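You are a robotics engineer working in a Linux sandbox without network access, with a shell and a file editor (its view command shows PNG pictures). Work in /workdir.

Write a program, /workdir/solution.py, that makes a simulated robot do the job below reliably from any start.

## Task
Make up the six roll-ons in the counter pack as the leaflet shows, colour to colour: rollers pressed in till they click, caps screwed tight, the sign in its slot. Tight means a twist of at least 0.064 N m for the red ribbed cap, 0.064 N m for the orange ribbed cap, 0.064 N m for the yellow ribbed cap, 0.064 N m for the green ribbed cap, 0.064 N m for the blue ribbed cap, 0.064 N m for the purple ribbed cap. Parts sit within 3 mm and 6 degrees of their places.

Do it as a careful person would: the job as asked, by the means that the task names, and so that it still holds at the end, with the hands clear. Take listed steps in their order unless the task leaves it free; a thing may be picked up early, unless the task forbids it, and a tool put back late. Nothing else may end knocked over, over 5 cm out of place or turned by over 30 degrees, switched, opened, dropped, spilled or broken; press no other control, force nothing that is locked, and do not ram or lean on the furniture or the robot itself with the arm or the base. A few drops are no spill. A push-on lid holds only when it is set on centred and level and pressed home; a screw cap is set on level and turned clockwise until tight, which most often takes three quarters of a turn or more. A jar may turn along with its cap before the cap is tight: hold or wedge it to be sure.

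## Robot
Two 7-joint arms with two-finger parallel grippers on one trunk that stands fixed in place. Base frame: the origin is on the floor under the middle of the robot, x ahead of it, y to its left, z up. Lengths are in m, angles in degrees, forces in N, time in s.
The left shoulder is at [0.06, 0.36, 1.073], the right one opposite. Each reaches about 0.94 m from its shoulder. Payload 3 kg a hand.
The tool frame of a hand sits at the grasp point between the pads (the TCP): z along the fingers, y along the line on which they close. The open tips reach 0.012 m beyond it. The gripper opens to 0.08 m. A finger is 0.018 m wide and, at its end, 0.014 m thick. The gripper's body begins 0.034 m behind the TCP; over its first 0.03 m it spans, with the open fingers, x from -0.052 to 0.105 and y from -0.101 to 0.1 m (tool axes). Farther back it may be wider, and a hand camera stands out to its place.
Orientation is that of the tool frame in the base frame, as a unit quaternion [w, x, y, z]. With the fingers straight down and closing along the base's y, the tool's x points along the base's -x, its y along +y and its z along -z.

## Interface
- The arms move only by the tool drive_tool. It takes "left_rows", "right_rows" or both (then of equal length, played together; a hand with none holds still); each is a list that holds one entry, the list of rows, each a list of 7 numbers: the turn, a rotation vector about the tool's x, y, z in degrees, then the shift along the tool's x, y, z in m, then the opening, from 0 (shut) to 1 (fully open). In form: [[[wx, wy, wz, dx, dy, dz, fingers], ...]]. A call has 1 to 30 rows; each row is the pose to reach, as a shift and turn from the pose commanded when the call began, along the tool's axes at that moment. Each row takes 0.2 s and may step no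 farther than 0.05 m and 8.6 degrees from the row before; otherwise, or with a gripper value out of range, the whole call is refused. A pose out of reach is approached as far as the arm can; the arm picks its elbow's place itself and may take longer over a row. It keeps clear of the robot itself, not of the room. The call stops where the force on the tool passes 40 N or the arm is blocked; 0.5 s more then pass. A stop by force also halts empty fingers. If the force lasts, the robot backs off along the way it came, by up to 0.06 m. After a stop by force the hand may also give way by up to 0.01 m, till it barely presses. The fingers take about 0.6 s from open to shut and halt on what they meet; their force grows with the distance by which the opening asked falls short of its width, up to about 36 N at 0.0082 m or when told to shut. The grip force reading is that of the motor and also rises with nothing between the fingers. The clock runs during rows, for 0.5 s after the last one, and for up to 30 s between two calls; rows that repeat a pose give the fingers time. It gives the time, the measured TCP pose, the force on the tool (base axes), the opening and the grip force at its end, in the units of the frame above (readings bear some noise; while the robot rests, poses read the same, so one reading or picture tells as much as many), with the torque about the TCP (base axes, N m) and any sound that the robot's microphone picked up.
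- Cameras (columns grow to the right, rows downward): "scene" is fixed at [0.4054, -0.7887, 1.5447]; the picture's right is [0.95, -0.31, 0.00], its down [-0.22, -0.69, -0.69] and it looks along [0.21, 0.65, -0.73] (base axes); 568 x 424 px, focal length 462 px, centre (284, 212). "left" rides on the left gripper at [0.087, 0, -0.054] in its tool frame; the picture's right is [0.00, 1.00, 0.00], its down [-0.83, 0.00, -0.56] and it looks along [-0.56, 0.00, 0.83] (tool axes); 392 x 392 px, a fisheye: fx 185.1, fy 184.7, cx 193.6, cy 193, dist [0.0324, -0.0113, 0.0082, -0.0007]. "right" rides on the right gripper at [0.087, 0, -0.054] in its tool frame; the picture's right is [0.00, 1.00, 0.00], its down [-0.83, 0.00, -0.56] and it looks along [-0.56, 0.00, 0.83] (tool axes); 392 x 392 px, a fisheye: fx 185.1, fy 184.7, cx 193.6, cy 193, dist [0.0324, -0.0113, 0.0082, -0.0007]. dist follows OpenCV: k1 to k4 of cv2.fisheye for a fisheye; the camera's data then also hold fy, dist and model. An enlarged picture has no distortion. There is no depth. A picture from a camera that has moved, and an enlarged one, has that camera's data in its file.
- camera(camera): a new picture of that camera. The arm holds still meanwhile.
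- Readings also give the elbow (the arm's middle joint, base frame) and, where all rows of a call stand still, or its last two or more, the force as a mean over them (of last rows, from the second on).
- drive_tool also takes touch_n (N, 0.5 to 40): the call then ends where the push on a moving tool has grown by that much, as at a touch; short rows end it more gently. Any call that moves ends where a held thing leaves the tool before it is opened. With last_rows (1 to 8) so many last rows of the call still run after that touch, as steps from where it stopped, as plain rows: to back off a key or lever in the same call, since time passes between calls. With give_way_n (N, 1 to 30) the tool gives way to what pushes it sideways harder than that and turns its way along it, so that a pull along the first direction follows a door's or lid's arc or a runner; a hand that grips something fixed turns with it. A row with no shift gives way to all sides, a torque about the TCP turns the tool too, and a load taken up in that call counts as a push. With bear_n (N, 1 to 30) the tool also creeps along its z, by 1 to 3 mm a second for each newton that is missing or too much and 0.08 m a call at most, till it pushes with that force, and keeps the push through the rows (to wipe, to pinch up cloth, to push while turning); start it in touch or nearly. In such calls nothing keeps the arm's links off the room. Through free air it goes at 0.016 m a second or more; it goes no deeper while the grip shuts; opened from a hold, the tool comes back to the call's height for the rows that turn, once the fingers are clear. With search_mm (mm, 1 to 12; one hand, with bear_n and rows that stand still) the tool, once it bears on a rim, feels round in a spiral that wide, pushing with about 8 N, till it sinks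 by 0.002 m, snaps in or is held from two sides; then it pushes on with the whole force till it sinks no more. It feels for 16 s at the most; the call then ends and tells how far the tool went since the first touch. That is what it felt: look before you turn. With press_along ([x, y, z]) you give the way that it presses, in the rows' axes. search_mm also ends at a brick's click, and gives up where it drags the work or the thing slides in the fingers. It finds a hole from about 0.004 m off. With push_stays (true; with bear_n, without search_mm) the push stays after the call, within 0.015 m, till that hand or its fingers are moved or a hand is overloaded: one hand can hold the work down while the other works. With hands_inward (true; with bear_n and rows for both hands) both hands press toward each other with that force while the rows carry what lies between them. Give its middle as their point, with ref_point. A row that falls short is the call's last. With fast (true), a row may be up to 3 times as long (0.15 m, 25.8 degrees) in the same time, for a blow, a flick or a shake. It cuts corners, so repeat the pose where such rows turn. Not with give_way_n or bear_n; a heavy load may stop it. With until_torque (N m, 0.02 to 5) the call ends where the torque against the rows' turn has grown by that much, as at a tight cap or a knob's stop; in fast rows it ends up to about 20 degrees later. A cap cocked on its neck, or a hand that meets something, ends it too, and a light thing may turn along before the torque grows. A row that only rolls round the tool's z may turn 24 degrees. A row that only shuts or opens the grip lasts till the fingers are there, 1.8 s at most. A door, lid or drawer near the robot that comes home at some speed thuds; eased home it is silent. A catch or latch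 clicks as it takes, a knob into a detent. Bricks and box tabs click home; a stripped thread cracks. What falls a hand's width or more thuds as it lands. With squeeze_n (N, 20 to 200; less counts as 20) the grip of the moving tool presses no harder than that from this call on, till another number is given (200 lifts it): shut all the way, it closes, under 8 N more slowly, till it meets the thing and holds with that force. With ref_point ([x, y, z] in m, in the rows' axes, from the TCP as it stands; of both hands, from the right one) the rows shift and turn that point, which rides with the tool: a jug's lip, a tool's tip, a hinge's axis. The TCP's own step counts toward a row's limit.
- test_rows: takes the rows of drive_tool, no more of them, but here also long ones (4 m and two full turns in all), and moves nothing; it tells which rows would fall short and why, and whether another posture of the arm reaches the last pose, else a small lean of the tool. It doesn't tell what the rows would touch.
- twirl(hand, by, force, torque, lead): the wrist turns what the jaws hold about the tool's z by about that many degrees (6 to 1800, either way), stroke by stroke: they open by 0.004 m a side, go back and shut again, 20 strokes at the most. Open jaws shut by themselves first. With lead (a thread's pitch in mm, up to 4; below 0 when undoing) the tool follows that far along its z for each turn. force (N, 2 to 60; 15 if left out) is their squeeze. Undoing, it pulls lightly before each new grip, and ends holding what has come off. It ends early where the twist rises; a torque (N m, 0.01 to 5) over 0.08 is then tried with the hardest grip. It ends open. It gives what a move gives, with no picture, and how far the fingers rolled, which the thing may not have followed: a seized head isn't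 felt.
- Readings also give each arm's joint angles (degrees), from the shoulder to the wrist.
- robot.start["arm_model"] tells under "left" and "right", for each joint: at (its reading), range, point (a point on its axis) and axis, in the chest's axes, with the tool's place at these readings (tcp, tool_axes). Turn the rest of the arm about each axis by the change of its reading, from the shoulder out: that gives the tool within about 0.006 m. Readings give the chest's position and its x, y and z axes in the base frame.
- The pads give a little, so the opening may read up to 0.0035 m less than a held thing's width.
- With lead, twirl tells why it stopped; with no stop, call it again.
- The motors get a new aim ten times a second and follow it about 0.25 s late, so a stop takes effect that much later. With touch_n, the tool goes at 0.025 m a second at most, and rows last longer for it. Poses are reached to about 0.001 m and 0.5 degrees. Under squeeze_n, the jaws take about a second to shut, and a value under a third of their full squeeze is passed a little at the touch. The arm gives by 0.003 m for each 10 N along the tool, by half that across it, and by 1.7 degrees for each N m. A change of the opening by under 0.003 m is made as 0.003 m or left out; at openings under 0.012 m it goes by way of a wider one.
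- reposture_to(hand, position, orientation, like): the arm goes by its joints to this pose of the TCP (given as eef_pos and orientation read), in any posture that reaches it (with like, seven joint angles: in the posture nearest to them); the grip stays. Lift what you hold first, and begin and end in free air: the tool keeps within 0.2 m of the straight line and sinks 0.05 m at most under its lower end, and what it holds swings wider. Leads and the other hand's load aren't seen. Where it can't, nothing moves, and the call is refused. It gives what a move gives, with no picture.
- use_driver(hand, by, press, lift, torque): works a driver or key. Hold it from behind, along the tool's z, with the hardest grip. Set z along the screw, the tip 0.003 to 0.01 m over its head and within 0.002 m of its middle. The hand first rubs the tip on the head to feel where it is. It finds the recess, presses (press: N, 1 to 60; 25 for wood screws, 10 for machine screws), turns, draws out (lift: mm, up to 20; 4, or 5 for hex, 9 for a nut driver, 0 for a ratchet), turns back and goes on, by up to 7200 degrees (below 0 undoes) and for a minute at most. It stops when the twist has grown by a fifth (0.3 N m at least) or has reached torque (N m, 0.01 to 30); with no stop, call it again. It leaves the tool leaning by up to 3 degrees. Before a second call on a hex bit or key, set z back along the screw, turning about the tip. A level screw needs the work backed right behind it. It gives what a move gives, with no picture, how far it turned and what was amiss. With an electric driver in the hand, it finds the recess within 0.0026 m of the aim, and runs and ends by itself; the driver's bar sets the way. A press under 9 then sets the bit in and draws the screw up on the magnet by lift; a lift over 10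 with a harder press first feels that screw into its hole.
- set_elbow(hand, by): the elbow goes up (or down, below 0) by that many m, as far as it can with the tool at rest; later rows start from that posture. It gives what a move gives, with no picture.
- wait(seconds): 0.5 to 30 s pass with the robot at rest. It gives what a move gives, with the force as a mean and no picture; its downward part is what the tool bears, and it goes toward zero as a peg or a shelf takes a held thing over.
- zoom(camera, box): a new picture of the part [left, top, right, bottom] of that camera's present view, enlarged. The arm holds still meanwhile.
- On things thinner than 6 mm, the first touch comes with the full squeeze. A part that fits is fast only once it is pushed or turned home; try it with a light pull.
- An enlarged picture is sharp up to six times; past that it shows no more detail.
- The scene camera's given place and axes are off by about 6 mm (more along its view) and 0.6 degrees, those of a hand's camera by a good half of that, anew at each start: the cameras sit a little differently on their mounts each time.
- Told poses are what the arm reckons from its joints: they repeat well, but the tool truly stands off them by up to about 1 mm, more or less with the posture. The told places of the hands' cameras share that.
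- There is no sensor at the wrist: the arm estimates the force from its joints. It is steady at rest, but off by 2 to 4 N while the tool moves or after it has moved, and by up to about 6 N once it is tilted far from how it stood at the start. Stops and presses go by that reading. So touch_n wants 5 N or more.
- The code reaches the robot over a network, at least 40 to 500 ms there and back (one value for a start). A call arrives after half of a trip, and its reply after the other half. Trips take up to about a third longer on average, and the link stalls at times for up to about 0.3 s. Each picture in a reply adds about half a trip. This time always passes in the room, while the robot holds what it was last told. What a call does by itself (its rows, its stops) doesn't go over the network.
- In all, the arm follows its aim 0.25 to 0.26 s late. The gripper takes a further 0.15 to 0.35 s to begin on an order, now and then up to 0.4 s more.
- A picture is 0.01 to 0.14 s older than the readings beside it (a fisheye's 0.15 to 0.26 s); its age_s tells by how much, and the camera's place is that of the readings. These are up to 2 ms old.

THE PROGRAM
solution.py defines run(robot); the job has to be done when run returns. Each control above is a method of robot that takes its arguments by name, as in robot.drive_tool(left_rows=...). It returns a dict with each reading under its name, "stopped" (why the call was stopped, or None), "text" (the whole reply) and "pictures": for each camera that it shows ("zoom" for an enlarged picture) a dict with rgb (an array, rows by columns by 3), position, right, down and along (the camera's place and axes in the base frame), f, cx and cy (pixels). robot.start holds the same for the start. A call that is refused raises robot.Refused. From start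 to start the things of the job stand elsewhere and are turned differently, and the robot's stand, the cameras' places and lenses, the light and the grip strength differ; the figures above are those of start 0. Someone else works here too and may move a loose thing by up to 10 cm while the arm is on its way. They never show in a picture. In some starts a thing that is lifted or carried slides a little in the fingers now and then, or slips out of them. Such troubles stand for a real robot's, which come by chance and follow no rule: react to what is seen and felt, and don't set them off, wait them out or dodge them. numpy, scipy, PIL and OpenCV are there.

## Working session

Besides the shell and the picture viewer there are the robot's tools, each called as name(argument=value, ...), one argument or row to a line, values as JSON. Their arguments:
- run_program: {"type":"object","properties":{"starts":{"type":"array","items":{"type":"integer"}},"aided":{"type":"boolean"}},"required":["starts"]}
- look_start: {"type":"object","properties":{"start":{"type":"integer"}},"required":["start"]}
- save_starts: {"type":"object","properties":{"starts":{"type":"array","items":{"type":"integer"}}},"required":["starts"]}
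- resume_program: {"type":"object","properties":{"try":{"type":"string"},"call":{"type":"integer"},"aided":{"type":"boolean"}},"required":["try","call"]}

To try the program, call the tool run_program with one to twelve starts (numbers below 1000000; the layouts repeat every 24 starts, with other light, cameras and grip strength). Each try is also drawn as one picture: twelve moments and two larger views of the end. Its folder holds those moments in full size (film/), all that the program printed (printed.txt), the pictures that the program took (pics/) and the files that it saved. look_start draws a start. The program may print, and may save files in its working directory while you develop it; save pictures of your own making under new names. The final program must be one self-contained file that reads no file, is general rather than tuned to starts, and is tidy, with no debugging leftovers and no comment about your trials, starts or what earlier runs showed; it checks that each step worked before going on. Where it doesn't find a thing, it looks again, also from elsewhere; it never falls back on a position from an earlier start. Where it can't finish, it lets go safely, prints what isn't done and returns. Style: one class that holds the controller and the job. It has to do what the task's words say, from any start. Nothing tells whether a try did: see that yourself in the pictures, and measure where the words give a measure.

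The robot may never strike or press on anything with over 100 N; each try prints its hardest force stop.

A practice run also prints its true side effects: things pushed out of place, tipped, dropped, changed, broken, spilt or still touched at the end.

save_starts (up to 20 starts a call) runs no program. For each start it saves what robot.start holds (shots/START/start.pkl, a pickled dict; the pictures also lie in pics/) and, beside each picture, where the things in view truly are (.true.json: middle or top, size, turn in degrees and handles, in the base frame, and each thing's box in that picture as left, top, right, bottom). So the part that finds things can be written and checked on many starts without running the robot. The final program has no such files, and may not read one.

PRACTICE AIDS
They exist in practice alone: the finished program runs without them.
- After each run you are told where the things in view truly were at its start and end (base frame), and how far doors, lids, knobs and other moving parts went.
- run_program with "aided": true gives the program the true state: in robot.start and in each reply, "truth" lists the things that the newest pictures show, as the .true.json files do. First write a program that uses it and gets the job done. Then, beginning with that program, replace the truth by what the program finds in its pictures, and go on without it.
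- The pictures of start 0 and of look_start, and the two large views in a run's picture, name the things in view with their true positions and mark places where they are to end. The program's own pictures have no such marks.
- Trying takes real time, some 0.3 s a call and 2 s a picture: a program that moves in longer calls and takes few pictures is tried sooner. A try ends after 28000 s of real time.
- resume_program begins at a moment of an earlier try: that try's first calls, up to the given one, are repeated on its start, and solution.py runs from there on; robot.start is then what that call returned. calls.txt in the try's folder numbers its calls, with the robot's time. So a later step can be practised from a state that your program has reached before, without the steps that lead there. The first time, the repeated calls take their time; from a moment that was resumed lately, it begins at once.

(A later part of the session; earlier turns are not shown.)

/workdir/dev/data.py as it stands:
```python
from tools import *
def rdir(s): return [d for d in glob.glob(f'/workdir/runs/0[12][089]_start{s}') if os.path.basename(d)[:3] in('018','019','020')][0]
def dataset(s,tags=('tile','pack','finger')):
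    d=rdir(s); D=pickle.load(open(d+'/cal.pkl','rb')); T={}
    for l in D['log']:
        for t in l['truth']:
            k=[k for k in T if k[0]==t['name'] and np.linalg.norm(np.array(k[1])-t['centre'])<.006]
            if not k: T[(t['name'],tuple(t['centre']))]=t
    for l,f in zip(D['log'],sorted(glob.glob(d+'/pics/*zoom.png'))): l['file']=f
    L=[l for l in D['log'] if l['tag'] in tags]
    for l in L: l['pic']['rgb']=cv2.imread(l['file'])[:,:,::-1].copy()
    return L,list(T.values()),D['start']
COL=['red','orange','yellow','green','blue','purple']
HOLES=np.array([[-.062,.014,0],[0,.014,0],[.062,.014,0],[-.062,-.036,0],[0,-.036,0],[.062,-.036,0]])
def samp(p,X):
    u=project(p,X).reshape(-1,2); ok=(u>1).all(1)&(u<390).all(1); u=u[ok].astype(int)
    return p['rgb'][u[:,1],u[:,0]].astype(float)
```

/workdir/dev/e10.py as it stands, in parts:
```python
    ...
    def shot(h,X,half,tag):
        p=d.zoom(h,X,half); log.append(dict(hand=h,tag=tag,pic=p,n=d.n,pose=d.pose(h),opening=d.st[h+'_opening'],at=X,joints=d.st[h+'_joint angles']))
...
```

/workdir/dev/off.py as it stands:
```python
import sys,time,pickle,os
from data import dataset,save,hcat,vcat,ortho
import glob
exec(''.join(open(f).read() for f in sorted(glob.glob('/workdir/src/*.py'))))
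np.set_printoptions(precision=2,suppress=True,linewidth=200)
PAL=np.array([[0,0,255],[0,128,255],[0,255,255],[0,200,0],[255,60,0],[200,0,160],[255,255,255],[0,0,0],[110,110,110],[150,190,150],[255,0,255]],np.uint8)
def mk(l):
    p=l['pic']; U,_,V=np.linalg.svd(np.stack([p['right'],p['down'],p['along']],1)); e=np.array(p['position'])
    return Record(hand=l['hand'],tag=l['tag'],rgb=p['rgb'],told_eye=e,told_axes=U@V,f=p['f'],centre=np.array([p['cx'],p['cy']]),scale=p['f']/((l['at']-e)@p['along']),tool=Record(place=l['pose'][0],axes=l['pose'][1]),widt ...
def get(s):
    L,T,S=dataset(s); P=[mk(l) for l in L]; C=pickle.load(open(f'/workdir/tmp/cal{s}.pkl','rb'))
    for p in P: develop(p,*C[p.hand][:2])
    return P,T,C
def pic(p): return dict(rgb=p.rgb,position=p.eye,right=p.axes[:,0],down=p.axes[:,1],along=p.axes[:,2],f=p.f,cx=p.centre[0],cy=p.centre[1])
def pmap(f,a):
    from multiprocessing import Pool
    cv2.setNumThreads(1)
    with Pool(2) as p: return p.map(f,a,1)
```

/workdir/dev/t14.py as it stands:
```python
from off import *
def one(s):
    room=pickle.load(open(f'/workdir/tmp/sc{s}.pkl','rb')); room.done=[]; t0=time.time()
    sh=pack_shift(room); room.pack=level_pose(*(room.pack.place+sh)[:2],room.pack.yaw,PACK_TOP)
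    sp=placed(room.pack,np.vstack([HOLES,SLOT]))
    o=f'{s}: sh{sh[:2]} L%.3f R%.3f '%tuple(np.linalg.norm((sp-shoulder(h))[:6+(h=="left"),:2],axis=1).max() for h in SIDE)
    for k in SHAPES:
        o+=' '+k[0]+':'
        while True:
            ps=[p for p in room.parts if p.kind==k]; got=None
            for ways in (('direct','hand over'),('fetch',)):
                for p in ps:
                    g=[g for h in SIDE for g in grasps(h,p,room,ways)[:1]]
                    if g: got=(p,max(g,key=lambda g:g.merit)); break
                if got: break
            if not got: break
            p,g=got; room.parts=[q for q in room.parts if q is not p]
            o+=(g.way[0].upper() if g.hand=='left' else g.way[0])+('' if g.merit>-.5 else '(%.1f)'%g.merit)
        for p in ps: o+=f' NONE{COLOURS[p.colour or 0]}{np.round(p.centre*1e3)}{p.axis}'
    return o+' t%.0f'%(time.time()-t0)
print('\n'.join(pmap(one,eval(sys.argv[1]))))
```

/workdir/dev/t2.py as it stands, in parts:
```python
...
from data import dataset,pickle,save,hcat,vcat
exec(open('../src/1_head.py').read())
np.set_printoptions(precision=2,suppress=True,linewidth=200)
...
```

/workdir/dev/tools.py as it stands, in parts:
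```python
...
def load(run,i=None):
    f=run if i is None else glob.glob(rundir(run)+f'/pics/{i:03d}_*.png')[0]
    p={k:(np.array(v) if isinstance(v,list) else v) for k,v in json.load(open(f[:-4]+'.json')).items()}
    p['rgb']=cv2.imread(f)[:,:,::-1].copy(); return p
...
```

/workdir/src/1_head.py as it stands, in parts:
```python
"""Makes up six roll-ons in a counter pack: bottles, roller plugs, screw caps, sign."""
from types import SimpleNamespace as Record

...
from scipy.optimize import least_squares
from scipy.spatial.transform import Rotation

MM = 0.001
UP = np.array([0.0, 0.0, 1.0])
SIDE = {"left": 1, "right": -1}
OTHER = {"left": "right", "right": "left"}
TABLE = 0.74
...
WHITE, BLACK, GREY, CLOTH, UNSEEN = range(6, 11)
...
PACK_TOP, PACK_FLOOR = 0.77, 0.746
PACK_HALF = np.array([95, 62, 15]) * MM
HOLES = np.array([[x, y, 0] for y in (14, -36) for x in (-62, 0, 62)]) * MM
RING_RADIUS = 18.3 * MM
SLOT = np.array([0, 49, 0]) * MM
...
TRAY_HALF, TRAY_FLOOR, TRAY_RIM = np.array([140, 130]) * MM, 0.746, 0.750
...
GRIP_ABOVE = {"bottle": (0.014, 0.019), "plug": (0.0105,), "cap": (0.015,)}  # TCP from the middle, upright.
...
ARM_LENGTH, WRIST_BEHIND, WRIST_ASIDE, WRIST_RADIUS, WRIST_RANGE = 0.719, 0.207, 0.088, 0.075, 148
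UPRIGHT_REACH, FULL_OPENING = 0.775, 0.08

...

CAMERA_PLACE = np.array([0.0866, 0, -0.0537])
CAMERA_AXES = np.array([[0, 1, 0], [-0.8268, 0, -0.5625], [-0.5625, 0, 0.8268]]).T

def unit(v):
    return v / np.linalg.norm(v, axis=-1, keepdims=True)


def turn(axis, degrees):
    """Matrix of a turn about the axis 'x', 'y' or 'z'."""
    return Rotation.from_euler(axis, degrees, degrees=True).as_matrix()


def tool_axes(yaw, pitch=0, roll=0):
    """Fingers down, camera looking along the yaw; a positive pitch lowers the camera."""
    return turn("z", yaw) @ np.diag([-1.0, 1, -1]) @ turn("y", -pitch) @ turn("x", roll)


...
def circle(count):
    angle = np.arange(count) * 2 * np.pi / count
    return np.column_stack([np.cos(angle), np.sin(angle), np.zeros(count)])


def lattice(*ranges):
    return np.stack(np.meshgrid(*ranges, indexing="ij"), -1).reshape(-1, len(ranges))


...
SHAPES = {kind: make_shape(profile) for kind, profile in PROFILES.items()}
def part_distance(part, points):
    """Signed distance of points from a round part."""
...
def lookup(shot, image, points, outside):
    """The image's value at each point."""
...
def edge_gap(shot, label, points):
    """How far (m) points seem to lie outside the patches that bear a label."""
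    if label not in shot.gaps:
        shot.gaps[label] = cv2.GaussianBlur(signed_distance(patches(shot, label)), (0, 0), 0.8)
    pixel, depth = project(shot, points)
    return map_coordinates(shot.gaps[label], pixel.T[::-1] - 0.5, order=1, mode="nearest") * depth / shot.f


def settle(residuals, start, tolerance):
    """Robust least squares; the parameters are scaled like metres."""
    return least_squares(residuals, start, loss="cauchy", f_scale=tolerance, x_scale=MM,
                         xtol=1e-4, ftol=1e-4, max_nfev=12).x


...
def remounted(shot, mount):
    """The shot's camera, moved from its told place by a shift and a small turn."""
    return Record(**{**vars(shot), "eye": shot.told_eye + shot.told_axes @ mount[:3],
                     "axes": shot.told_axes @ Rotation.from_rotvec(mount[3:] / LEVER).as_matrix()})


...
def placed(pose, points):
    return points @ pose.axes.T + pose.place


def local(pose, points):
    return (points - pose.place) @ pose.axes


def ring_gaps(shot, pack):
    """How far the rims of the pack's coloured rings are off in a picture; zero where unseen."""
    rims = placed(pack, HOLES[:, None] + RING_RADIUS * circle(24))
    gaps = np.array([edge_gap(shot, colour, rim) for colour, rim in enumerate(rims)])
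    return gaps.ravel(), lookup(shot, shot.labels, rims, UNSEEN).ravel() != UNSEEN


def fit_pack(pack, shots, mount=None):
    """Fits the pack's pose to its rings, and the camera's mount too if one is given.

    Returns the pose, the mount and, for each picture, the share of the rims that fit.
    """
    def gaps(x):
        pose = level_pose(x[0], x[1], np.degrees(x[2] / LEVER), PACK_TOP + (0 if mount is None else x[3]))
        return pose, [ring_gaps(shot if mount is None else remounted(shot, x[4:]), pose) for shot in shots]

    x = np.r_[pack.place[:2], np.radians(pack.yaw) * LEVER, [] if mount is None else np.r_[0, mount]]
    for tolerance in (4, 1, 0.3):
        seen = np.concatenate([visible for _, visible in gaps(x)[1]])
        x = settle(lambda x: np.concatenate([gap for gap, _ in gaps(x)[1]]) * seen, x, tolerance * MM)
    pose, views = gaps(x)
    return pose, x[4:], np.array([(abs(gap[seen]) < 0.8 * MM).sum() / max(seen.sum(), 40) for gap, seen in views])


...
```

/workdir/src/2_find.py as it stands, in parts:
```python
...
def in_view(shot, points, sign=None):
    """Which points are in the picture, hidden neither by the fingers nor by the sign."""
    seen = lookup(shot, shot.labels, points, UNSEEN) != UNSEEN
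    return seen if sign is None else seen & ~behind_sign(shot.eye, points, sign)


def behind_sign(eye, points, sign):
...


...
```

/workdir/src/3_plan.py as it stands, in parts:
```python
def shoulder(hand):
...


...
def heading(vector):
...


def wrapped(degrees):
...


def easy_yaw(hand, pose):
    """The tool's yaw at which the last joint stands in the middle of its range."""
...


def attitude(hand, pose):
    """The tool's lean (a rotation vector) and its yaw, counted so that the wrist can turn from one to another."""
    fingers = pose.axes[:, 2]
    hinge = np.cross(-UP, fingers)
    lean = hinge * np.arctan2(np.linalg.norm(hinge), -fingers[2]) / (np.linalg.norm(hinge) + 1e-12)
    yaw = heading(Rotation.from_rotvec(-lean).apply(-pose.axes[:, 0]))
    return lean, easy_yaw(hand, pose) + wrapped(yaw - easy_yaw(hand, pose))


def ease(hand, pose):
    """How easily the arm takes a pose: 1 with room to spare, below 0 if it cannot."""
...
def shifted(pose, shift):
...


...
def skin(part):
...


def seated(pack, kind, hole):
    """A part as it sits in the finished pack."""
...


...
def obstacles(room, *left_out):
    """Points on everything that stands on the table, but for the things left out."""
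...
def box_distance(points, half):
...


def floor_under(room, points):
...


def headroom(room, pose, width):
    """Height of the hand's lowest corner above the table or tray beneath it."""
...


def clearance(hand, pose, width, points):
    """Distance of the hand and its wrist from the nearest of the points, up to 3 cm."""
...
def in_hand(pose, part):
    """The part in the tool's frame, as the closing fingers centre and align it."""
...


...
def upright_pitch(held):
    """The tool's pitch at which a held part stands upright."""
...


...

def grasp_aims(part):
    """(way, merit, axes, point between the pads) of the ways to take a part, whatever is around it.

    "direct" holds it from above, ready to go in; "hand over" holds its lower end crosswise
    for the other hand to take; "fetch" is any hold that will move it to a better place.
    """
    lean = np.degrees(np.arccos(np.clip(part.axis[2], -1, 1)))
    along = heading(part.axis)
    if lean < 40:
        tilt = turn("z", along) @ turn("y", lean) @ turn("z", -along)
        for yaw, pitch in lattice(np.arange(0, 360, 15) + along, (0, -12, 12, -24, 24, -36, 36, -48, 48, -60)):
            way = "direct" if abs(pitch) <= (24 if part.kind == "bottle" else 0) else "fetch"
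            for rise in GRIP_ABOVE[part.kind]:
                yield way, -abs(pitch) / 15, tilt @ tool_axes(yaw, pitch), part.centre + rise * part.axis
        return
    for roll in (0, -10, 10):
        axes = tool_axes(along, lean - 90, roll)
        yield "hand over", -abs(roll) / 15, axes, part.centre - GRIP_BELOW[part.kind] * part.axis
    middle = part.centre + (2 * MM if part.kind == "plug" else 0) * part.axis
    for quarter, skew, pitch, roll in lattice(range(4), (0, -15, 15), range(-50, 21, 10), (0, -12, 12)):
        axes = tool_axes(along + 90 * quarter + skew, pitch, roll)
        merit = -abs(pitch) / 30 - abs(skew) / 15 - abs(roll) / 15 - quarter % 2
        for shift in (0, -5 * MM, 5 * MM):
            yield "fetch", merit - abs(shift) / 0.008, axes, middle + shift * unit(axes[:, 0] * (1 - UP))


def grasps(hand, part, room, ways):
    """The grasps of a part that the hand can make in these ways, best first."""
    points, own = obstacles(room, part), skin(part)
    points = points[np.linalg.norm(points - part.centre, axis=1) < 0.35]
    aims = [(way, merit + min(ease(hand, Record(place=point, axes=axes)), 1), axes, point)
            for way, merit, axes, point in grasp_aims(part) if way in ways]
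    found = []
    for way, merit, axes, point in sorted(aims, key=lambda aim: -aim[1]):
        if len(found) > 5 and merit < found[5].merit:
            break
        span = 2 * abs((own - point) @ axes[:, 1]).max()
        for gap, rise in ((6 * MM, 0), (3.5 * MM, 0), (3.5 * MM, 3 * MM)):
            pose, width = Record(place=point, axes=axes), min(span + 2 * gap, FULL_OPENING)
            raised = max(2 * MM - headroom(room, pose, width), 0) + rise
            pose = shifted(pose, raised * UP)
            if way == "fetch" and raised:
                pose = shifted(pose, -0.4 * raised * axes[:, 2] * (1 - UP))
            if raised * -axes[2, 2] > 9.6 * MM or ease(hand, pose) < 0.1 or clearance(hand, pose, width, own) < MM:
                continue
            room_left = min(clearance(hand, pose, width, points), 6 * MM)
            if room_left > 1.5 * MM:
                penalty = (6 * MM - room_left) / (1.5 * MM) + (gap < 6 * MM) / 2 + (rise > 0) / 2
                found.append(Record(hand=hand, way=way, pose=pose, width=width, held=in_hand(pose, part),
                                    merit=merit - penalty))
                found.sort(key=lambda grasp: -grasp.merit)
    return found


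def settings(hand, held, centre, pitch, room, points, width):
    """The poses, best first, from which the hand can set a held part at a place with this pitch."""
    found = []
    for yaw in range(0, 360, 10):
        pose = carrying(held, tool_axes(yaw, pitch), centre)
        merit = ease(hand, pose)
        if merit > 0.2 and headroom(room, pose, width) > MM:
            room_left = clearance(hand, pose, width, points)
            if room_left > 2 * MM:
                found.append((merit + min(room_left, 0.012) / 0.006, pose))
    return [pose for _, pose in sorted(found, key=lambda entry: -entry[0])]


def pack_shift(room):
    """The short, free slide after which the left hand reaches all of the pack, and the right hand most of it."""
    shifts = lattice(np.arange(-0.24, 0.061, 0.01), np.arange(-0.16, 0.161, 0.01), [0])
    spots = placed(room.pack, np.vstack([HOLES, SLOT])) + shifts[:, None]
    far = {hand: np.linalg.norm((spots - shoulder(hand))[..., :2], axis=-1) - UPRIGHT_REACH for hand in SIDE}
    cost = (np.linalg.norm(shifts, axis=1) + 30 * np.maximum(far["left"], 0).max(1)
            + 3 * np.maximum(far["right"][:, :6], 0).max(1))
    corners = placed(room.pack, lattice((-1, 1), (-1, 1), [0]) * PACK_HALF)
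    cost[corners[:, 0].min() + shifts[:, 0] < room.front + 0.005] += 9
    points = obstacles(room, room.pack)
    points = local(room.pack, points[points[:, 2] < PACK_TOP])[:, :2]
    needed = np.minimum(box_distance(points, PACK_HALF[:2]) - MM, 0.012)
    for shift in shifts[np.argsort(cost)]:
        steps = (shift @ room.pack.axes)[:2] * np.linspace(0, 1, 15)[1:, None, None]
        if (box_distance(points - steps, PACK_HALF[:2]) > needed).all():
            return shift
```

View /workdir/tmp/a.png

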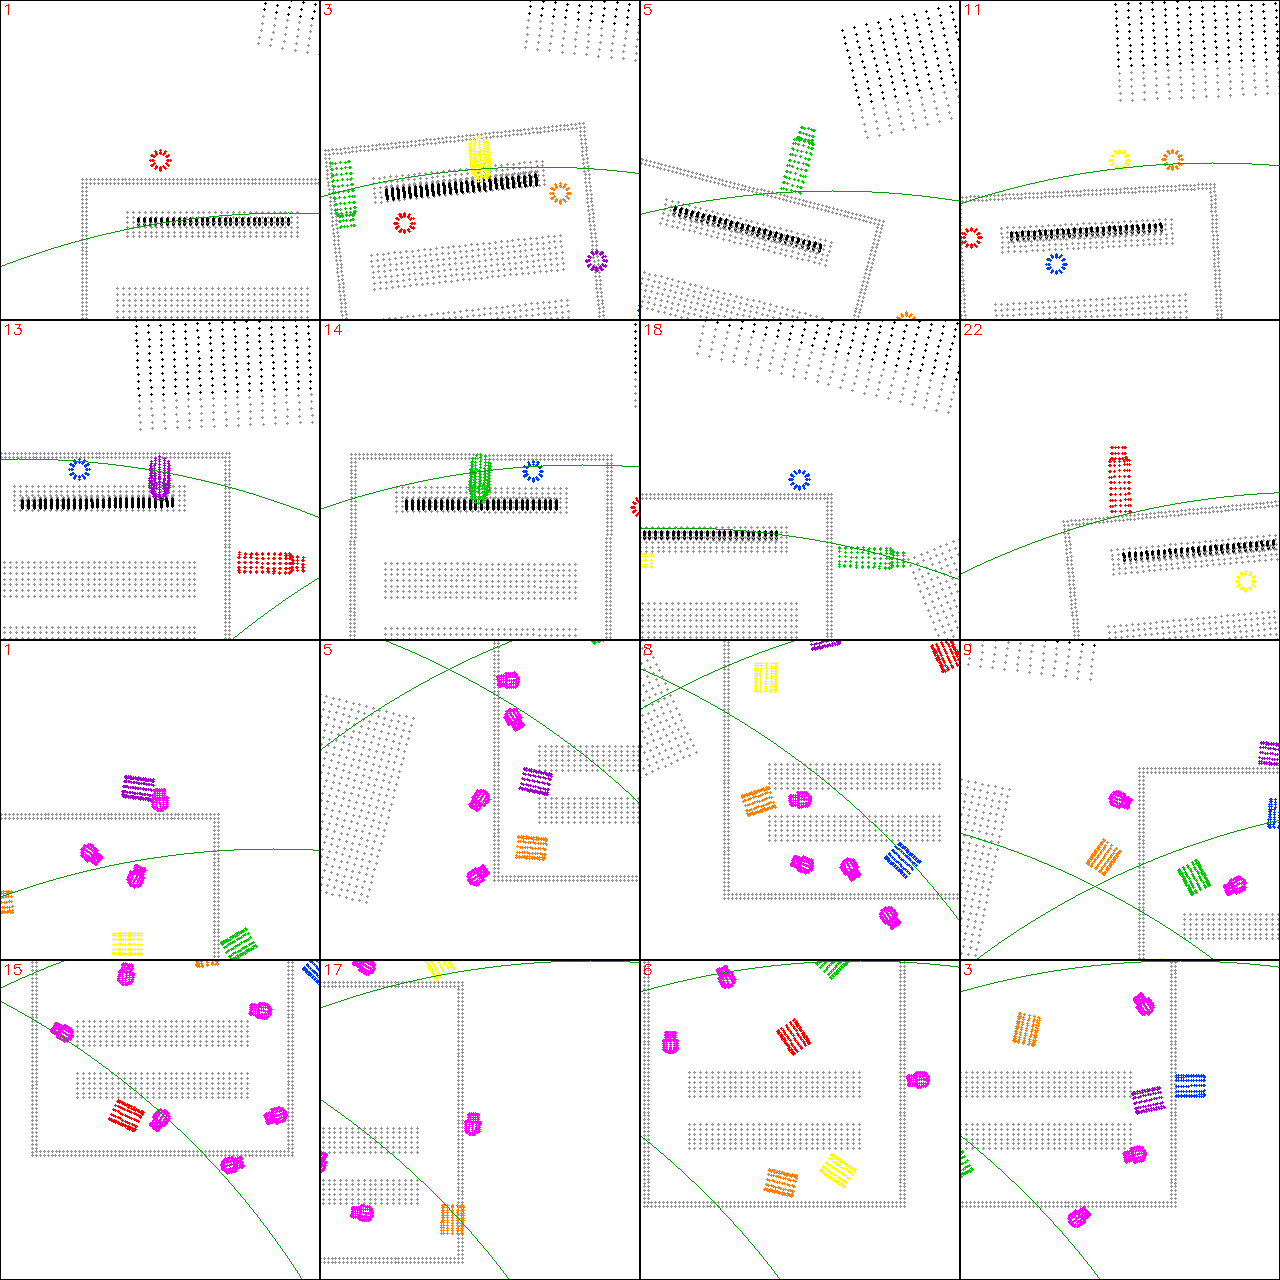

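```bash
cd /workdir/dev; cat > t16.py <<'E'
from off import *
room=pickle.load(open(f'/workdir/tmp/sc6.pkl','rb')); room.done=[]
for p in room.parts:
    if p.kind!='plug': continue
    way,m,axes,pt=next(grasp_aims(p)); pose=Record(place=pt,axes=axes); w=.0214
    r=2e-3-headroom(room,pose,w); pose=shifted(pose,r*UP)
    print(p.centre,round(heading(p.axis)),'raised %.1f ease %.2f own %.1f other %.1f'%(r*1e3,ease('right',pose),clearance('right',pose,w,skin(p))*1e3,clearance('right',pose,w,obstacles(room,p))*1e3))
for s in (1,3,5,11,13,14,18,22,0,2,8):
    room=pickle.load(open(f'/workdir/tmp/sc{s}.pkl','rb')); room.done=[]
    t=room.trays['left']; bs=[p for p in room.parts if p.kind=='bottle' and local(t,p.centre)[0]>.1 and abs(local(t,p.centre)[1])<.13]
    o=f'{s} front {room.front:.2f} tray{t.place[:2]}'
    for b in bs:
        o+=' |'
        for d in (0,.045,.09,.13):
            sh=-d*t.axes[:,0]; on=floor_under(room,b.centre)>.741
            b2=Record(**{**vars(b),'centre':b.centre+sh*on})
            r2=Record(**{**vars(room),'parts':[b2],'sign':shifted(room.sign,sh),'trays':{'left':shifted(t,sh)}})
            g=grasps('left',b2,r2,('direct','hand over','fetch'))
            o+=' '+(g[0].way[0]+'%.1f'%g[0].merit if g else '-')
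    print(o)
E
python3 t16.py
```

```text
[ 0.74 -0.42  0.75] -85 raised 12.8 ease 0.74 own 3.7 other -2.0
[ 0.84 -0.23  0.75] -153 raised 6.8 ease -1.00 own 3.6 other 16.8
[ 0.9  -0.31  0.75] 111 raised 12.8 ease -1.00 own 3.7 other -2.0
[ 0.78 -0.17  0.75] -180 raised 6.8 ease 0.91 own 3.6 other -2.0
[ 0.86 -0.12  0.75] 84 raised 6.8 ease -1.00 own 3.6 other 2.0
[ 0.74 -0.12  0.75] -118 raised 6.8 ease -0.96 own 3.6 other 17.3
1 front 0.56 tray[0.75 0.44] | - d-1.3 d-1.3 d-1.3
3 front 0.56 tray[0.75 0.43] | - - f-6.3 f-5.8
5 front 0.51 tray[0.73 0.47] | - f-1.9 f-1.9 f-0.1
11 front 0.51 tray[0.69 0.48] | - d-0.0 d0.0 d0.0 | d0.2 d0.1 d0.2 d0.2
13 front 0.51 tray[0.72 0.28] | d-0.6 d0.1 d0.2 d0.2 | - f-4.3 f-3.9 f-3.9
14 front 0.51 tray[0.73 0.46] | d-0.3 d0.5 d0.5 d0.5 | - - - -
18 front 0.56 tray[0.75 0.33] | - d-1.2 d-1.2 d-1.2
22 front 0.51 tray[0.7  0.47] | - - - f-0.9
0 front 0.51 tray[0.71 0.26]
2 front 0.51 tray[0.69 0.41] | f-3.2 f-3.2 f-3.2 f-3.2
8 front 0.51 tray[0.69 0.46] | f-3.7 f-0.1 f-0.1 f0.2
```

```bash
cd /workdir; python3 - <<'E'
s=open('src/3_plan.py').read()
i=s.index('def grasp_aims(');j=s.index('def settings(')
s=s[:i]+'''def grasp_aims(part, ways):
    """(way, merit, axes, point between the pads) of the ways to take a part, whatever is around it.

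    "direct" holds it from above, ready to go in; "hand over" holds its lower end crosswise
    for the other hand to take; "fetch" is any hold that will move it to a better place.
    """
    lean, along = np.degrees(np.arccos(np.clip(part.axis[2], -1, 1))), heading(part.axis)
    if "direct" in ways and lean < 40:
        tilt = turn("z", along) @ turn("y", lean) @ turn("z", -along)
        for yaw, pitch in lattice(range(0, 360, 15), (0, -12, 12, -24, 24) if part.kind == "bottle" else [0]):
            for rise in GRIP_ABOVE[part.kind]:
                yield "direct", -abs(pitch) / 15, tilt @ tool_axes(along + yaw, pitch), part.centre + rise * part.axis
    if "hand over" in ways and 40 <= lean < 140:
        for roll in (0, -10, 10):
            point = part.centre - GRIP_BELOW[part.kind] * part.axis
            yield "hand over", -abs(roll) / 15, tool_axes(along, 90 - lean, roll), point
    if "fetch" in ways:
        middle = part.centre + (2 * MM if part.kind == "plug" else 0) * part.axis
        for yaw, pitch, roll in lattice(range(0, 360, 15), range(-50, 21, 10), (0, -12, 12)):
            axes = tool_axes(along + yaw, pitch, roll)
            skew = np.degrees(np.arcsin(min(abs(axes[:, 1] @ part.axis), 1)))
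            merit = -abs(pitch) / 30 - abs(roll) / 15 - min(skew, 105 - skew) / 15
            if part.kind == "bottle":
                aside, aims = 0.016 * part.axis, (0, -1, 1) if skew < 20 else [0] * int(skew > 80)
            else:
                aside, aims = 5 * MM * unit(axes[:, 0] * (1 - UP)), (0, -1, 1)
            for side in aims:
                yield "fetch", merit - 0.6 * abs(side), axes, middle + side * aside


def grasps(hand, part, room, ways):
    """The grasps of a part that the hand can make in these ways, best first."""
    if np.linalg.norm((part.centre - shoulder(hand))[:2]) > 0.91:
        return []
    points, own = obstacles(room, part), skin(part)
    points = points[np.linalg.norm(points - part.centre, axis=1) < 0.35]
    aims = [(way, merit, ease(hand, Record(place=point, axes=axes)), axes, point)
            for way, merit, axes, point in grasp_aims(part, ways)]
    found = []
    for way, merit, comfort, axes, point in sorted(aims, key=lambda aim: -aim[1] - aim[2]):
        if comfort < 0.1 or (len(found) > 5 and merit + comfort < found[5].merit):
            continue
        span = 2 * abs((own - point) @ axes[:, 1]).max()
        for gap, rise in ((6 * MM, 0), (3.5 * MM, 0), (3.5 * MM, 2.5 * MM)):
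            pose, width = Record(place=point, axes=axes), min(span + 2 * gap, FULL_OPENING)
            raised = max(2 * MM - headroom(room, pose, width), 0) + rise
            pose = shifted(pose, raised * (UP - (0.6 * axes[:, 2] * (1 - UP) if way == "fetch" else 0)))
            if local(pose, point)[2] > 9.6 * MM or clearance(hand, pose, width, own) < MM:
                continue
            room_left = min(clearance(hand, pose, width, points), 6 * MM)
            if room_left > 1.5 * MM:
                penalty = (6 * MM - room_left) / (1.5 * MM) + (gap < 6 * MM) / 2 + (rise > 0) / 2
                found.append(Record(hand=hand, way=way, part=part, pose=pose, width=width,
                                    held=in_hand(pose, part), merit=merit + comfort - penalty))
                found.sort(key=lambda grasp: -grasp.merit)
            if room_left == 6 * MM or room_left < -4 * MM:
                break
    return found


'''+s[j:]
open('src/3_plan.py','w').write(s)
E
cd dev; export OMP_NUM_THREADS=1 OPENBLAS_NUM_THREADS=1; python3 t16.py | tail -11; python3 t14.py 'range(24)' | grep -o '^[0-9]*:\|NONE[^]]*]\|t[0-9]*$' | tr '\n' ' '
```

```text
0: t4 1: NONEred[912. 488. 772.] NONEred[ 908. -247.  747.] t8 2: NONEyellow[770. 531. 758.] t11 3: NONEyellow[867. 417. 778.] NONEred[ 914. -227.  747.] t14 4: t4 5: NONEgreen[890. 392. 750.] NONEred[ 902. -195.  747.] t12 6: t7 7: t4 8: NONEblue[873. 437. 750.] NONEred[ 661. -120.  753.] t11 9: NONEred[861. -25. 747.] t5 10: NONEred[ 919. -316.  747.] NONEred[ 916. -226.  747.] t5 11: NONEgreen[604. 553. 756.] t12 12: NONEred[858. -87. 753.] t5 13: NONEpurple[838. 218. 781.] t7 14: NONEgreen[845. 462. 778.] t12 15: NONEred[ 648. -173.  753.] NONEred[ 652. -139.  756.] t14 16: t6 17: t14 18: NONEblue[907. 236. 772.] t6 19: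 t4 20: t5 21: t4 22: NONEred[871. 553. 750.] t7 23: t9 Traceback (most recent call last):
  File "/workdir/dev/t16.py", line 5, in <module>
    way,m,axes,pt=next(grasp_aims(p)); pose=Record(place=pt,axes=axes); w=.0214
                       ~~~~~~~~~~^^^
TypeError: grasp_aims() missing 1 required positional argument: 'ways'
```

```bash
cd /workdir; python3 - <<'E'
s=open('src/3_plan.py').read()
s=s.replace('''            if part.kind == "bottle":
                aside, aims = 0.016 * part.axis, (0, -1, 1) if skew < 20 else [0] * int(skew > 80)
            else:
                aside, aims = 5 * MM * unit(axes[:, 0] * (1 - UP)), (0, -1, 1)
            for side in aims:
                yield "fetch", merit - 0.6 * abs(side), axes, middle + side * aside
''','''            aside = 5 * MM * unit(axes[:, 0] * (1 - UP))
            if part.kind == "bottle" and skew < 70:
                aside, merit = 0.016 * part.axis, merit - skew / 15
            for side in (0, -1, 1):
                yield "fetch", merit - 0.6 * abs(side), axes, middle + side * aside
''')
s=s.replace('''            pose = shifted(pose, raised * (UP - (0.6 * axes[:, 2] * (1 - UP) if way == "fetch" else 0)))
''','''            pose = shifted(pose, raised * UP)
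''')
open('src/3_plan.py','w').write(s)
E
cd dev; sed -i '2,8d' t16.py; export OMP_NUM_THREADS=1 OPENBLAS_NUM_THREADS=1; python3 t16.py | tail -11; python3 t14.py 'range(24)' | grep -o '^[0-9]*:\|NONE[^]]*]\|t[0-9]*$' | tr '\n' ' '
```

```text
0: t7 1: NONEred[912. 488. 772.] NONEred[ 908. -247.  747.] t8 2: t12 3: NONEyellow[867. 417. 778.] t15 4: t5 5: NONEgreen[890. 392. 750.] t13 6: t7 7: t4 8: NONEblue[873. 437. 750.] NONEred[ 661. -120.  753.] t12 9: NONEred[861. -25. 747.] t6 10: t5 11: t16 12: NONEred[858. -87. 753.] t6 13: NONEpurple[838. 218. 781.] t8 14: NONEgreen[845. 462. 778.] t15 15: NONEred[ 648. -173.  753.] t19 16: t7 17: t16 18: NONEblue[907. 236. 772.] t6 19: t5 20: t6 21: t5 22: NONEred[871. 553. 750.] t9 23: t10   File "/workdir/dev/t16.py", line 2
    room=pickle.load(open(f'/workdir/tmp/sc{s}.pkl','rb')); room.done=[]
IndentationError: unexpected indent
```

```bash
cd /workdir/dev; sed -i '1a for s in (1,3,5,11,13,14,18,22,2,8):' t16.py; cat >> t16.py <<'E'
for s,x,y in [(1,908,-247),(8,661,-120),(9,861,-25),(12,858,-87),(15,648,-173)]:
    room=pickle.load(open(f'/workdir/tmp/sc{s}.pkl','rb')); room.done=[]
    p=min(room.parts,key=lambda p:np.linalg.norm(p.centre[:2]*1e3-[x,y])); o=f'{s} {np.linalg.norm((p.centre-shoulder("right"))[:2]):.3f} {np.linalg.norm((p.centre-shoulder("left"))[:2]):.3f} hd{heading(p.axis):.0f} tray{local(room.trays["right"],p.centre)[:2]*1e3}'
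    r2=Record(**{**vars(room),'parts':[p]})
    g=[g for h in SIDE for g in grasps(h,p,r2,('fetch',))[:1]]
    o+=' alone '+str([round(g.merit,1) for g in g])
    for q in room.parts:
        if q is not p and np.linalg.norm(q.centre-p.centre)<.05:
            o+=f' | {q.kind} '+str([round(g.merit,1) for h in SIDE for g in grasps(h,q,room,('fetch',))[:1]])
    print(o)
E
export OMP_NUM_THREADS=1 OPENBLAS_NUM_THREADS=1; python3 t16.py
```

```text
1 front 0.56 tray[0.75 0.44] | - d-1.3 d-1.3 d-1.3
3 front 0.56 tray[0.75 0.43] | - f-4.5 f-0.5 f-0.0
5 front 0.51 tray[0.73 0.47] | - f-2.6 f-0.6 f-0.1
11 front 0.51 tray[0.69 0.48] | f-2.9 f0.3 f0.3 f0.3 | f0.4 f0.4 f0.4 f0.4
13 front 0.51 tray[0.72 0.28] | d-0.6 d0.1 d0.2 f0.3 | - f-0.9 f-0.0 f0.3
14 front 0.51 tray[0.73 0.46] | d-0.3 d0.5 d0.5 d0.5 | - f-3.5 f-0.7 f-0.3
18 front 0.56 tray[0.75 0.33] | - f-1.1 f-1.1 f-1.1
22 front 0.51 tray[0.7  0.47] | - f-2.7 f-0.7 f-0.7
2 front 0.51 tray[0.69 0.41] | f-3.6 f-3.5 f-3.5 f-3.5
8 front 0.51 tray[0.69 0.46] | - f-0.1 f-0.1 f0.2
1 0.855 1.043 hd-179 tray[154.58 -71.6 ] alone [np.float64(-1.2)] | cap [np.float64(-4.5)]
8 0.647 0.769 hd-87 tray[-41.56  54.31] alone [np.float64(-3.9), np.float64(-3.5)] | cap [np.float64(-1.0), np.float64(-1.0)]
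9 0.868 0.889 hd69 tray[108.8 149.6] alone []
12 0.844 0.915 hd-43 tray[124.71 104.2 ] alone [np.float64(-4.0)]
15 0.617 0.794 hd-37 tray[-103.73    2.32] alone [np.float64(-1.5), np.float64(-0.7)] | cap [np.float64(-5.4), np.float64(-5.8)]
```

```bash
cd /workdir; python3 - <<'E'
s=open('src/3_plan.py').read()
i=s.index('def pack_shift(')
s=s[:i]+'''def setting(hand, held, hole, room):
    """The hand's pose with a held part seated in a hole of the pack, or None if it cannot be."""
    goal, width = seated(room.pack, held.kind, hole), 2 * SHAPES[held.kind].radius + 8 * MM
    points = obstacles(Record(**{**vars(room), "done": [entry for entry in room.done if entry[1] != hole]}))
    return next(iter(settings(hand, held, goal.centre, upright_pitch(held), room, points, width)), None)


def taken_over(part):
    """How a part sits in the hand that took it from the other."""
    centre = GRIP_ABOVE[part.kind][0] * UP
    return Record(kind=part.kind, colour=part.colour, centre=centre, axis=-UP)


def best_grasp(part, hole, room, fetch=True):
    """The best way to get a part into a hole or, failing that, to a better place."""
    options = []
    for hand in SIDE:
        found = grasps(hand, part, room, ["direct"])[:12]
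        if setting(OTHER[hand], taken_over(part), hole, room):
            options += grasps(hand, part, room, ["hand over"])[:1]
        options += [next((grasp for grasp in found if setting(hand, grasp.held, hole, room)), None)]
    options = [grasp for grasp in options if grasp]
    if fetch and all(grasp.merit < -1.5 for grasp in options):
        options += [grasp for hand in SIDE for grasp in grasps(hand, part, room, ["fetch"])[:1]]
    return max(options, key=lambda grasp: grasp.merit - 2 * (grasp.way == "fetch"), default=None)


def resting_places(hand, held, start, room):
    """Poses, nearest first, from which a held part can be left in the open, ready for either hand."""
    points = obstacles(room)
    spots = lattice(np.arange(room.front + 0.07, 0.8, 0.02), np.arange(-0.5, 0.55, 0.02), [TABLE])
    spots[:, 2] = floor_under(room, spots)
    space = KDTree(points[:, :2]).query(spots[:, :2])[0] - SHAPES[held.kind].half
    away = np.linalg.norm((spots - shoulder(hand))[:, :2], axis=1)
    cost = np.linalg.norm(spots - start, axis=1) + 8 * np.maximum(0.035 - space, 0) + 5 * np.maximum(away - 0.75, 0)
    upright = upright_pitch(held)
    pitches = [0] if abs(held.axis[1]) > 0.5 else sorted([upright, upright - 90, upright + 90], key=abs)[:2]
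    for spot in spots[np.argsort(cost)[:25]]:
        for pitch in pitches:
            standing = pitch == upright and abs(held.axis[1]) < 0.5
            centre = spot + UP * (SHAPES[held.kind].half if standing else SHAPES[held.kind].radius)
            width = 2 * abs(skin(held)[:, 1]).max() + 0.012
            if -60 < pitch < 30:
                yield from settings(hand, held, centre, pitch, room, points, width)


def is_free(pose, half, shift, points):
    """Whether a level thing can slide by a shift without closing in on any of the points."""
    points = local(pose, points[points[:, 2] < PACK_TOP])[:, :2]
    needed = np.minimum(box_distance(points, half) - MM, 0.012)
    steps = (shift @ pose.axes)[:2] * np.linspace(0, 1, 15)[1:, None, None]
    return (box_distance(points - steps, half) > needed).all()


def pack_shift(room):
    """The short, free slide after which the left hand reaches all of the pack, and the right hand most of it."""
    shifts = lattice(np.arange(-24, 7), np.arange(-20, 21), [0]) / 100
    spots = placed(room.pack, np.vstack([HOLES, SLOT])) + shifts[:, None]
    far = {hand: np.linalg.norm((spots - shoulder(hand))[..., :2], axis=-1) - UPRIGHT_REACH for hand in SIDE}
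    cost = (np.linalg.norm(shifts, axis=1) + 30 * np.maximum(far["left"], 0).max(1)
            + 3 * np.maximum(far["right"][:, :6], 0).max(1))
    corners = placed(room.pack, lattice((-1, 1), (-1, 1), [0]) * PACK_HALF)
    cost[corners[:, 0].min() + shifts[:, 0] < room.front + 0.005] += 9
    points = obstacles(room, room.pack)
    return next(shift for shift in shifts[np.argsort(cost)] if is_free(room.pack, PACK_HALF[:2], shift, points))


def riders(room, side):
    """What stands on a tray."""
    on_tray = [part for part in room.parts if (abs(local(room.trays[side], part.centre))[:2] < TRAY_HALF).all()]
    return on_tray + ([room.sign] if side == "left" and room.sign else [])


def after_slide(room, side, shift):
    """The room as it will be once a tray has slid, and its parts in their old order."""
    moved = riders(room, side)
    parts = [Record(**{**vars(part), "centre": part.centre + shift * any(part is other for other in moved)})
             for part in room.parts]
    sign = shifted(room.sign, shift) if side == "left" and room.sign else room.sign
    trays = {**room.trays, side: shifted(room.trays[side], shift)}
    return Record(**{**vars(room), "parts": parts, "sign": sign, "trays": trays})


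def tray_shifts(room, side):
    """Free slides of a tray: toward the robot, and to either side."""
    tray = room.trays[side]
    points = obstacles(room, tray, *riders(room, side))
    for choices in (lattice((-0.09, -0.07, -0.05), (0, 0.03, -0.03)), [(0, 0.04)], [(0, -0.04)]):
        shifts = [tray.axes @ [x, y, 0] for x, y in choices]
        yield from [shift for shift in shifts
                    if tray.place[0] + shift[0] > room.front + 0.07 and is_free(tray, TRAY_HALF, shift, points)][:1]


def pressing(pose, spots, shift, room, *moving):
    """(hand, pose) that puts both open fingertips on a thing's top and can follow it through a slide."""
    options, fixed, points = [], obstacles(room, *moving), obstacles(room)
    for hand in SIDE:
        for x, y, top, yaw in spots:
            for way, pitch in lattice((0, 180), (0, -15, 15)):
                tool = Record(place=placed(pose, np.array([x, y, 0])) * (1 - UP) + (top + 0.019) * UP,
                              axes=tool_axes(heading(pose.axes[:, 0]) + yaw + way, pitch))
                merit = min(ease(hand, tool), ease(hand, shifted(tool, shift)))
                if merit > 0.2 and min(clearance(hand, tool, PRESS_WIDTH, points),
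                                       clearance(hand, shifted(tool, shift), PRESS_WIDTH, fixed)) > 4 * MM:
                    options.append((merit - abs(pitch) / 15 - np.hypot(x, y) * 5, hand, tool))
    return max(options, key=lambda option: option[0], default=(0, None, None))[1:]


def unhidden(eye, points, parts):
    """Which points no part hides from the eye."""
    rays = points[:, None] + np.arange(0, 0.1, 0.004)[:, None] * unit(eye - points)[:, None]
    return np.all([part_distance(part, rays).min(1) > 1.5 * MM for part in parts] + [np.ones(len(points))], 0)


def camera_pose(eye, point):
    """The tool's pose at which its camera looks from the eye straight at a point."""
    ray = unit(point - eye)
    axes = tool_axes(heading(ray), np.degrees(np.arccos(-ray[2])) - CAMERA_TILT)
    return Record(place=eye - axes @ CAMERA_PLACE, axes=axes)


def viewpoints(hand, point, distances, tilts, points):
    """Poses in free air from which the hand's camera looks at a point."""
    for yaw, tilt in lattice(range(0, 360, 20), tilts):
        for distance in distances:
            back = turn("z", yaw) @ turn("y", -tilt) @ UP
            pose = camera_pose(point + distance * back, point)
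            if ease(hand, pose) > 0.25 and pose.place[2] > 0.85 and clearance(hand, pose, 0.08, points) > 0.02:
                yield Record(pose=pose, eye=point + distance * back, back=back, yaw=yaw, tilt=tilt)
                break


def view_pair(hand, part, room, grasp):
    """Two clear views of a part from well apart; one shows an end of it, the last is near the grasp."""
    views = list(viewpoints(hand, part.centre, (0.24, 0.3), (15, 30, 45), obstacles(room)))
    others = [other for other in room.parts if 0 < np.linalg.norm(other.centre - part.centre) < 0.12]
    others += [seated(room.pack, *entry) for entry in room.done if entry[0] == "bottle"]
    marks = skin(part)[::5]
    for view in views:
        clear = unhidden(view.eye, marks, others)
        if room.sign:
            clear &= ~behind_sign(view.eye, marks, room.sign)
        to_top = marks + (view.eye - marks) * np.maximum(PACK_TOP - marks[:, 2:], 0) / (view.eye[2] - marks[:, 2:])
        clear &= box_distance(local(room.pack, to_top)[:, :2], PACK_HALF[:2]) > 2 * MM
        view.merit = 6 * clear.mean() - abs(attitude(hand, view.pose)[1] - attitude(hand, grasp)[1]) / 600
        view.end_on = min(abs(view.back @ part.axis), 0.6) * (part.kind == "cap")

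    def merit(pair):
        first, last = pair
        apart = min(np.linalg.norm(first.back - last.back), 0.8)
        return first.merit + 1.5 * last.merit + 3 * apart + 3 * max(first.end_on, last.end_on)

    return [view.pose for view in max(permutations(views, 2), key=merit, default=[])]


def meeting(room):
    """The poses of both hands for a hand-over, each leaning 45 degrees, at a low and open spot."""
    points = obstacles(room)
    spots = lattice(np.arange(room.front + 0.08, 0.76, 0.03), np.arange(-0.21, 0.22, 0.03), (0.83, 0.86, 0.89, 0.93))
    off_pack = box_distance(local(room.pack, spots)[:, :2], PACK_HALF[:2])
    cost = spots[:, 2] + 2 * np.maximum(0.04 - off_pack, 0) + 0.1 * np.linalg.norm(spots[:, :2] - [0.66, 0], axis=1)
    for spot in spots[np.argsort(cost)]:
        poses = {hand: Record(place=spot, axes=tool_axes(-90 * side, 45)) for hand, side in SIDE.items()}
        sweep = [(hand, shifted(pose, [0, SIDE[hand] * back, 0])) for hand, pose in poses.items()
                 for back in (0, 0.03, 0.06, 0.09)]
        if all(ease(hand, pose) > 0.3 and clearance(hand, pose, 0.04, points) > 0.02 for hand, pose in sweep):
            return poses


def route(hand, start, goal, step):
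    """The poses on the straight way to a goal, the wrist turning the way that its range allows."""
    (lean, yaw), (last_lean, last_yaw) = attitude(hand, start), attitude(hand, goal)
    degrees = abs(last_yaw - yaw) + 1.1 * np.degrees(np.linalg.norm(last_lean - lean))
    count = int(max(np.linalg.norm(goal.place - start.place) / step, degrees / 8.2)) + 1
    return [Record(place=start.place + share * (goal.place - start.place),
                   axes=Rotation.from_rotvec(lean + share * (last_lean - lean)).as_matrix()
                   @ tool_axes(yaw + share * (last_yaw - yaw)))
            for share in np.arange(1, count + 1) / count]
'''
s=s.replace('''def attitude(hand, pose):
    """The tool's lean (a rotation vector) and its yaw, counted so that the wrist can turn from one to another."""
    fingers = pose.axes[:, 2]
    hinge = np.cross(-UP, fingers)
    lean = hinge * np.arctan2(np.linalg.norm(hinge), -fingers[2]) / (np.linalg.norm(hinge) + 1e-12)
    yaw = heading(Rotation.from_rotvec(-lean).apply(-pose.axes[:, 0]))
    return lean, easy_yaw(hand, pose) + wrapped(yaw - easy_yaw(hand, pose))
''','''def attitude(hand, pose):
    """The tool's lean (a rotation vector) and its yaw, counted so that the wrist can turn from one to another."""
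    (xx, xy, x), (yx, yy, y), (_, _, z) = pose.axes
    lean = np.array([y, -x, 0]) * np.arctan2(np.hypot(x, y), -z) / (np.hypot(x, y) + 1e-12)
    middle = easy_yaw(hand, pose)
    return lean, middle + wrapped(heading([yy - xx, -xy - yx]) - middle)
''')
open('src/3_plan.py','w').write(s)
s=open('src/1_head.py').read()
s=s.replace("from types import","from itertools import permutations\nfrom types import").replace("from scipy.spatial.transform","from scipy.spatial import KDTree\nfrom scipy.spatial.transform")
s=s.replace("UPRIGHT_REACH, FULL_OPENING = 0.775, 0.08","UPRIGHT_REACH, FULL_OPENING, PRESS_WIDTH = 0.775, 0.08, 0.072")
s=s.replace("CAMERA_PLACE = np.array([0.0866, 0, -0.0537])\nCAMERA_AXES = np.array([[0, 1, 0], [-0.8268, 0, -0.5625], [-0.5625, 0, 0.8268]]).T","CAMERA_PLACE, CAMERA_TILT = np.array([0.0866, 0, -0.0537]), 34.2")
s=s.replace('''def ring_gaps(shot, pack):
    """How far the rims of the pack's coloured rings are off in a picture; zero where unseen."""
    rims = placed(pack, HOLES[:, None] + RING_RADIUS * circle(24))
    gaps = np.array([edge_gap(shot, colour, rim) for colour, rim in enumerate(rims)])
    return gaps.ravel(), lookup(shot, shot.labels, rims, UNSEEN).ravel() != UNSEEN


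def fit_pack(pack, shots, mount=None):''','''def ring_rims(pack):
    return placed(pack, HOLES[:, None] + RING_RADIUS * circle(24))


def fit_pack(pack, shots, parts, mount=None):''')
s=s.replace('''        return pose, [ring_gaps(shot if mount is None else remounted(shot, x[4:]), pose) for shot in shots]
''','''        views = shots if mount is None else [remounted(shot, x[4:]) for shot in shots]
        return pose, views, np.array([[edge_gap(view, colour, rim) for colour, rim in enumerate(ring_rims(pose))]
                                      for view in views]).reshape(len(shots), -1)
''')
s=s.replace('''        seen = np.concatenate([visible for _, visible in gaps(x)[1]])
        x = settle(lambda x: np.concatenate([gap for gap, _ in gaps(x)[1]]) * seen, x, tolerance * MM)
    pose, views = gaps(x)
    return pose, x[4:], np.array([(abs(gap[seen]) < 0.8 * MM).sum() / max(seen.sum(), 40) for gap, seen in views])
''','''        pose, views, _ = gaps(x)
        rims = ring_rims(pose).reshape(-1, 3)
        seen = np.array([in_view(view, rims) & unhidden(view.eye, rims, parts) for view in views])
        x = settle(lambda x: (gaps(x)[2] * seen).ravel(), x, tolerance * MM)
    pose, _, misfit = gaps(x)
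    return pose, x[4:], ((abs(misfit) < 0.8 * MM) & seen).sum(1) / np.maximum(seen.sum(1), 30)
''')
open('src/1_head.py','w').write(s)
E
grep -n "CAMERA_AXES" src/*.py; python3 - <<'E'
import json,glob
print({k:v for k,v in json.load(open('/workdir/start0/pics/000_left.json')).items()})
E
cat runs/012_start2/calls.txt | sed -n '1,4p'; ls runs/012_start2; grep -h "text\|search\|falls\|short" runs/0*/printed.txt | cut -c1-250 | sort | uniq | head -8
```

```text
{'position': [0.51, 0.1237, 1.1055], 'right': [-0.0003, 1.0, -0.0007], 'down': [0.8267, 0.0006, 0.5627], 'along': [0.5627, -0.0005, -0.8267], 'f': 185.1, 'cx': 193.6, 'cy': 193.0, 'fy': 184.7, 'dist': [0.0324, -0.0113, 0.0082, -0.0007], 'model': 'fisheye', 'age_s': 0.209}
1 2.9 s drive_tool
2 4.3 s drive_tool
3 7.5 s drive_tool
4 7.6 s zoom
calls.txt
film
film.png
pics
printed.txt
solution.py
0.96 times; it has an f, cx and cy of its own dict_keys(['stopped', 'text', '0.96 times; it has an f, cx and cy of its own', 'truth', 'pictures']) {'position': array([0.4906, 0.1686, 1.1407]), 'right': array([-5.e-04,  1.e+00, -1.e-04]), 'down': arra
2.10 times; it has an f, cx and cy of its own dict_keys(['stopped', 'text', '2.10 times; it has an f, cx and cy of its own', 'truth', 'pictures']) {'position': array([ 0.5157, -0.236 ,  1.0784]), 'right': array([-1.e-04,  1.e+00,  1.e-04]), 'down': a
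2.12 times; it has an f, cx and cy of its own dict_keys(['stopped', 'text', '2.12 times; it has an f, cx and cy of its own', 'truth', 'pictures']) {'position': array([0.3977, 1.0082, 1.2236]), 'right': array([-0.9311, -0.3647,  0.    ]), 'down': arra
[13 drive_tool] t: 15.4 | eef_pos: [0.7274, -0.2532, 0.9611] | force: [1.7, -1.0, 0.2] | moment: [0.14, 0.04, -0.25] | opening: 0.0799 | grasp_force: 0.0 | right hand out of reach, approached as far as the arm can: row 6 (row 6: the arm is stretched;
[15 drive_tool] t: 16.4 | eef_pos: [0.7286, -0.2527, 0.9574] | force: [1.2, 1.0, -1.7] | moment: [-0.08, 0.17, -0.12] | opening: 0.0799 | grasp_force: 0.0 | right hand out of reach, approached as far as the arm can: row 1 (row 1: the arm is stretched
[18 A there] t: 29.6 | eef_pos: [0.5198, -0.042, 1.0208] | force: [0.7, 2.2, -1.4] | moment: [-0.21, -0.03, -0.02] | opening: 0.0083 | grasp_force: 26.5 | right hand out of reach, approached as far as the arm can: row 26 (row 26: the arm would meet t
[19 B near] t: 34.1 | eef_pos: [0.5194, 0.1917, 1.0637] | force: [1.2, 0.5, 0.3] | moment: [-0.13, -0.04, 0.16] | opening: 0.0281 | grasp_force: 0.0 | left hand out of reach, approached as far as the arm can: row 13 (row 13: the arm would meet the ot
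[2 drive_tool] t: 3.4 | eef_pos: [0.7148, 0.1023, 0.9162] | force: [1.3, -0.6, 1.4] | moment: [-0.21, -0.07, -0.14] | opening: 0.0799 | grasp_force: 0.1 | left hand out of reach, approached as far as the arm can: row 6 (row 6: the arm is stretched; s
```

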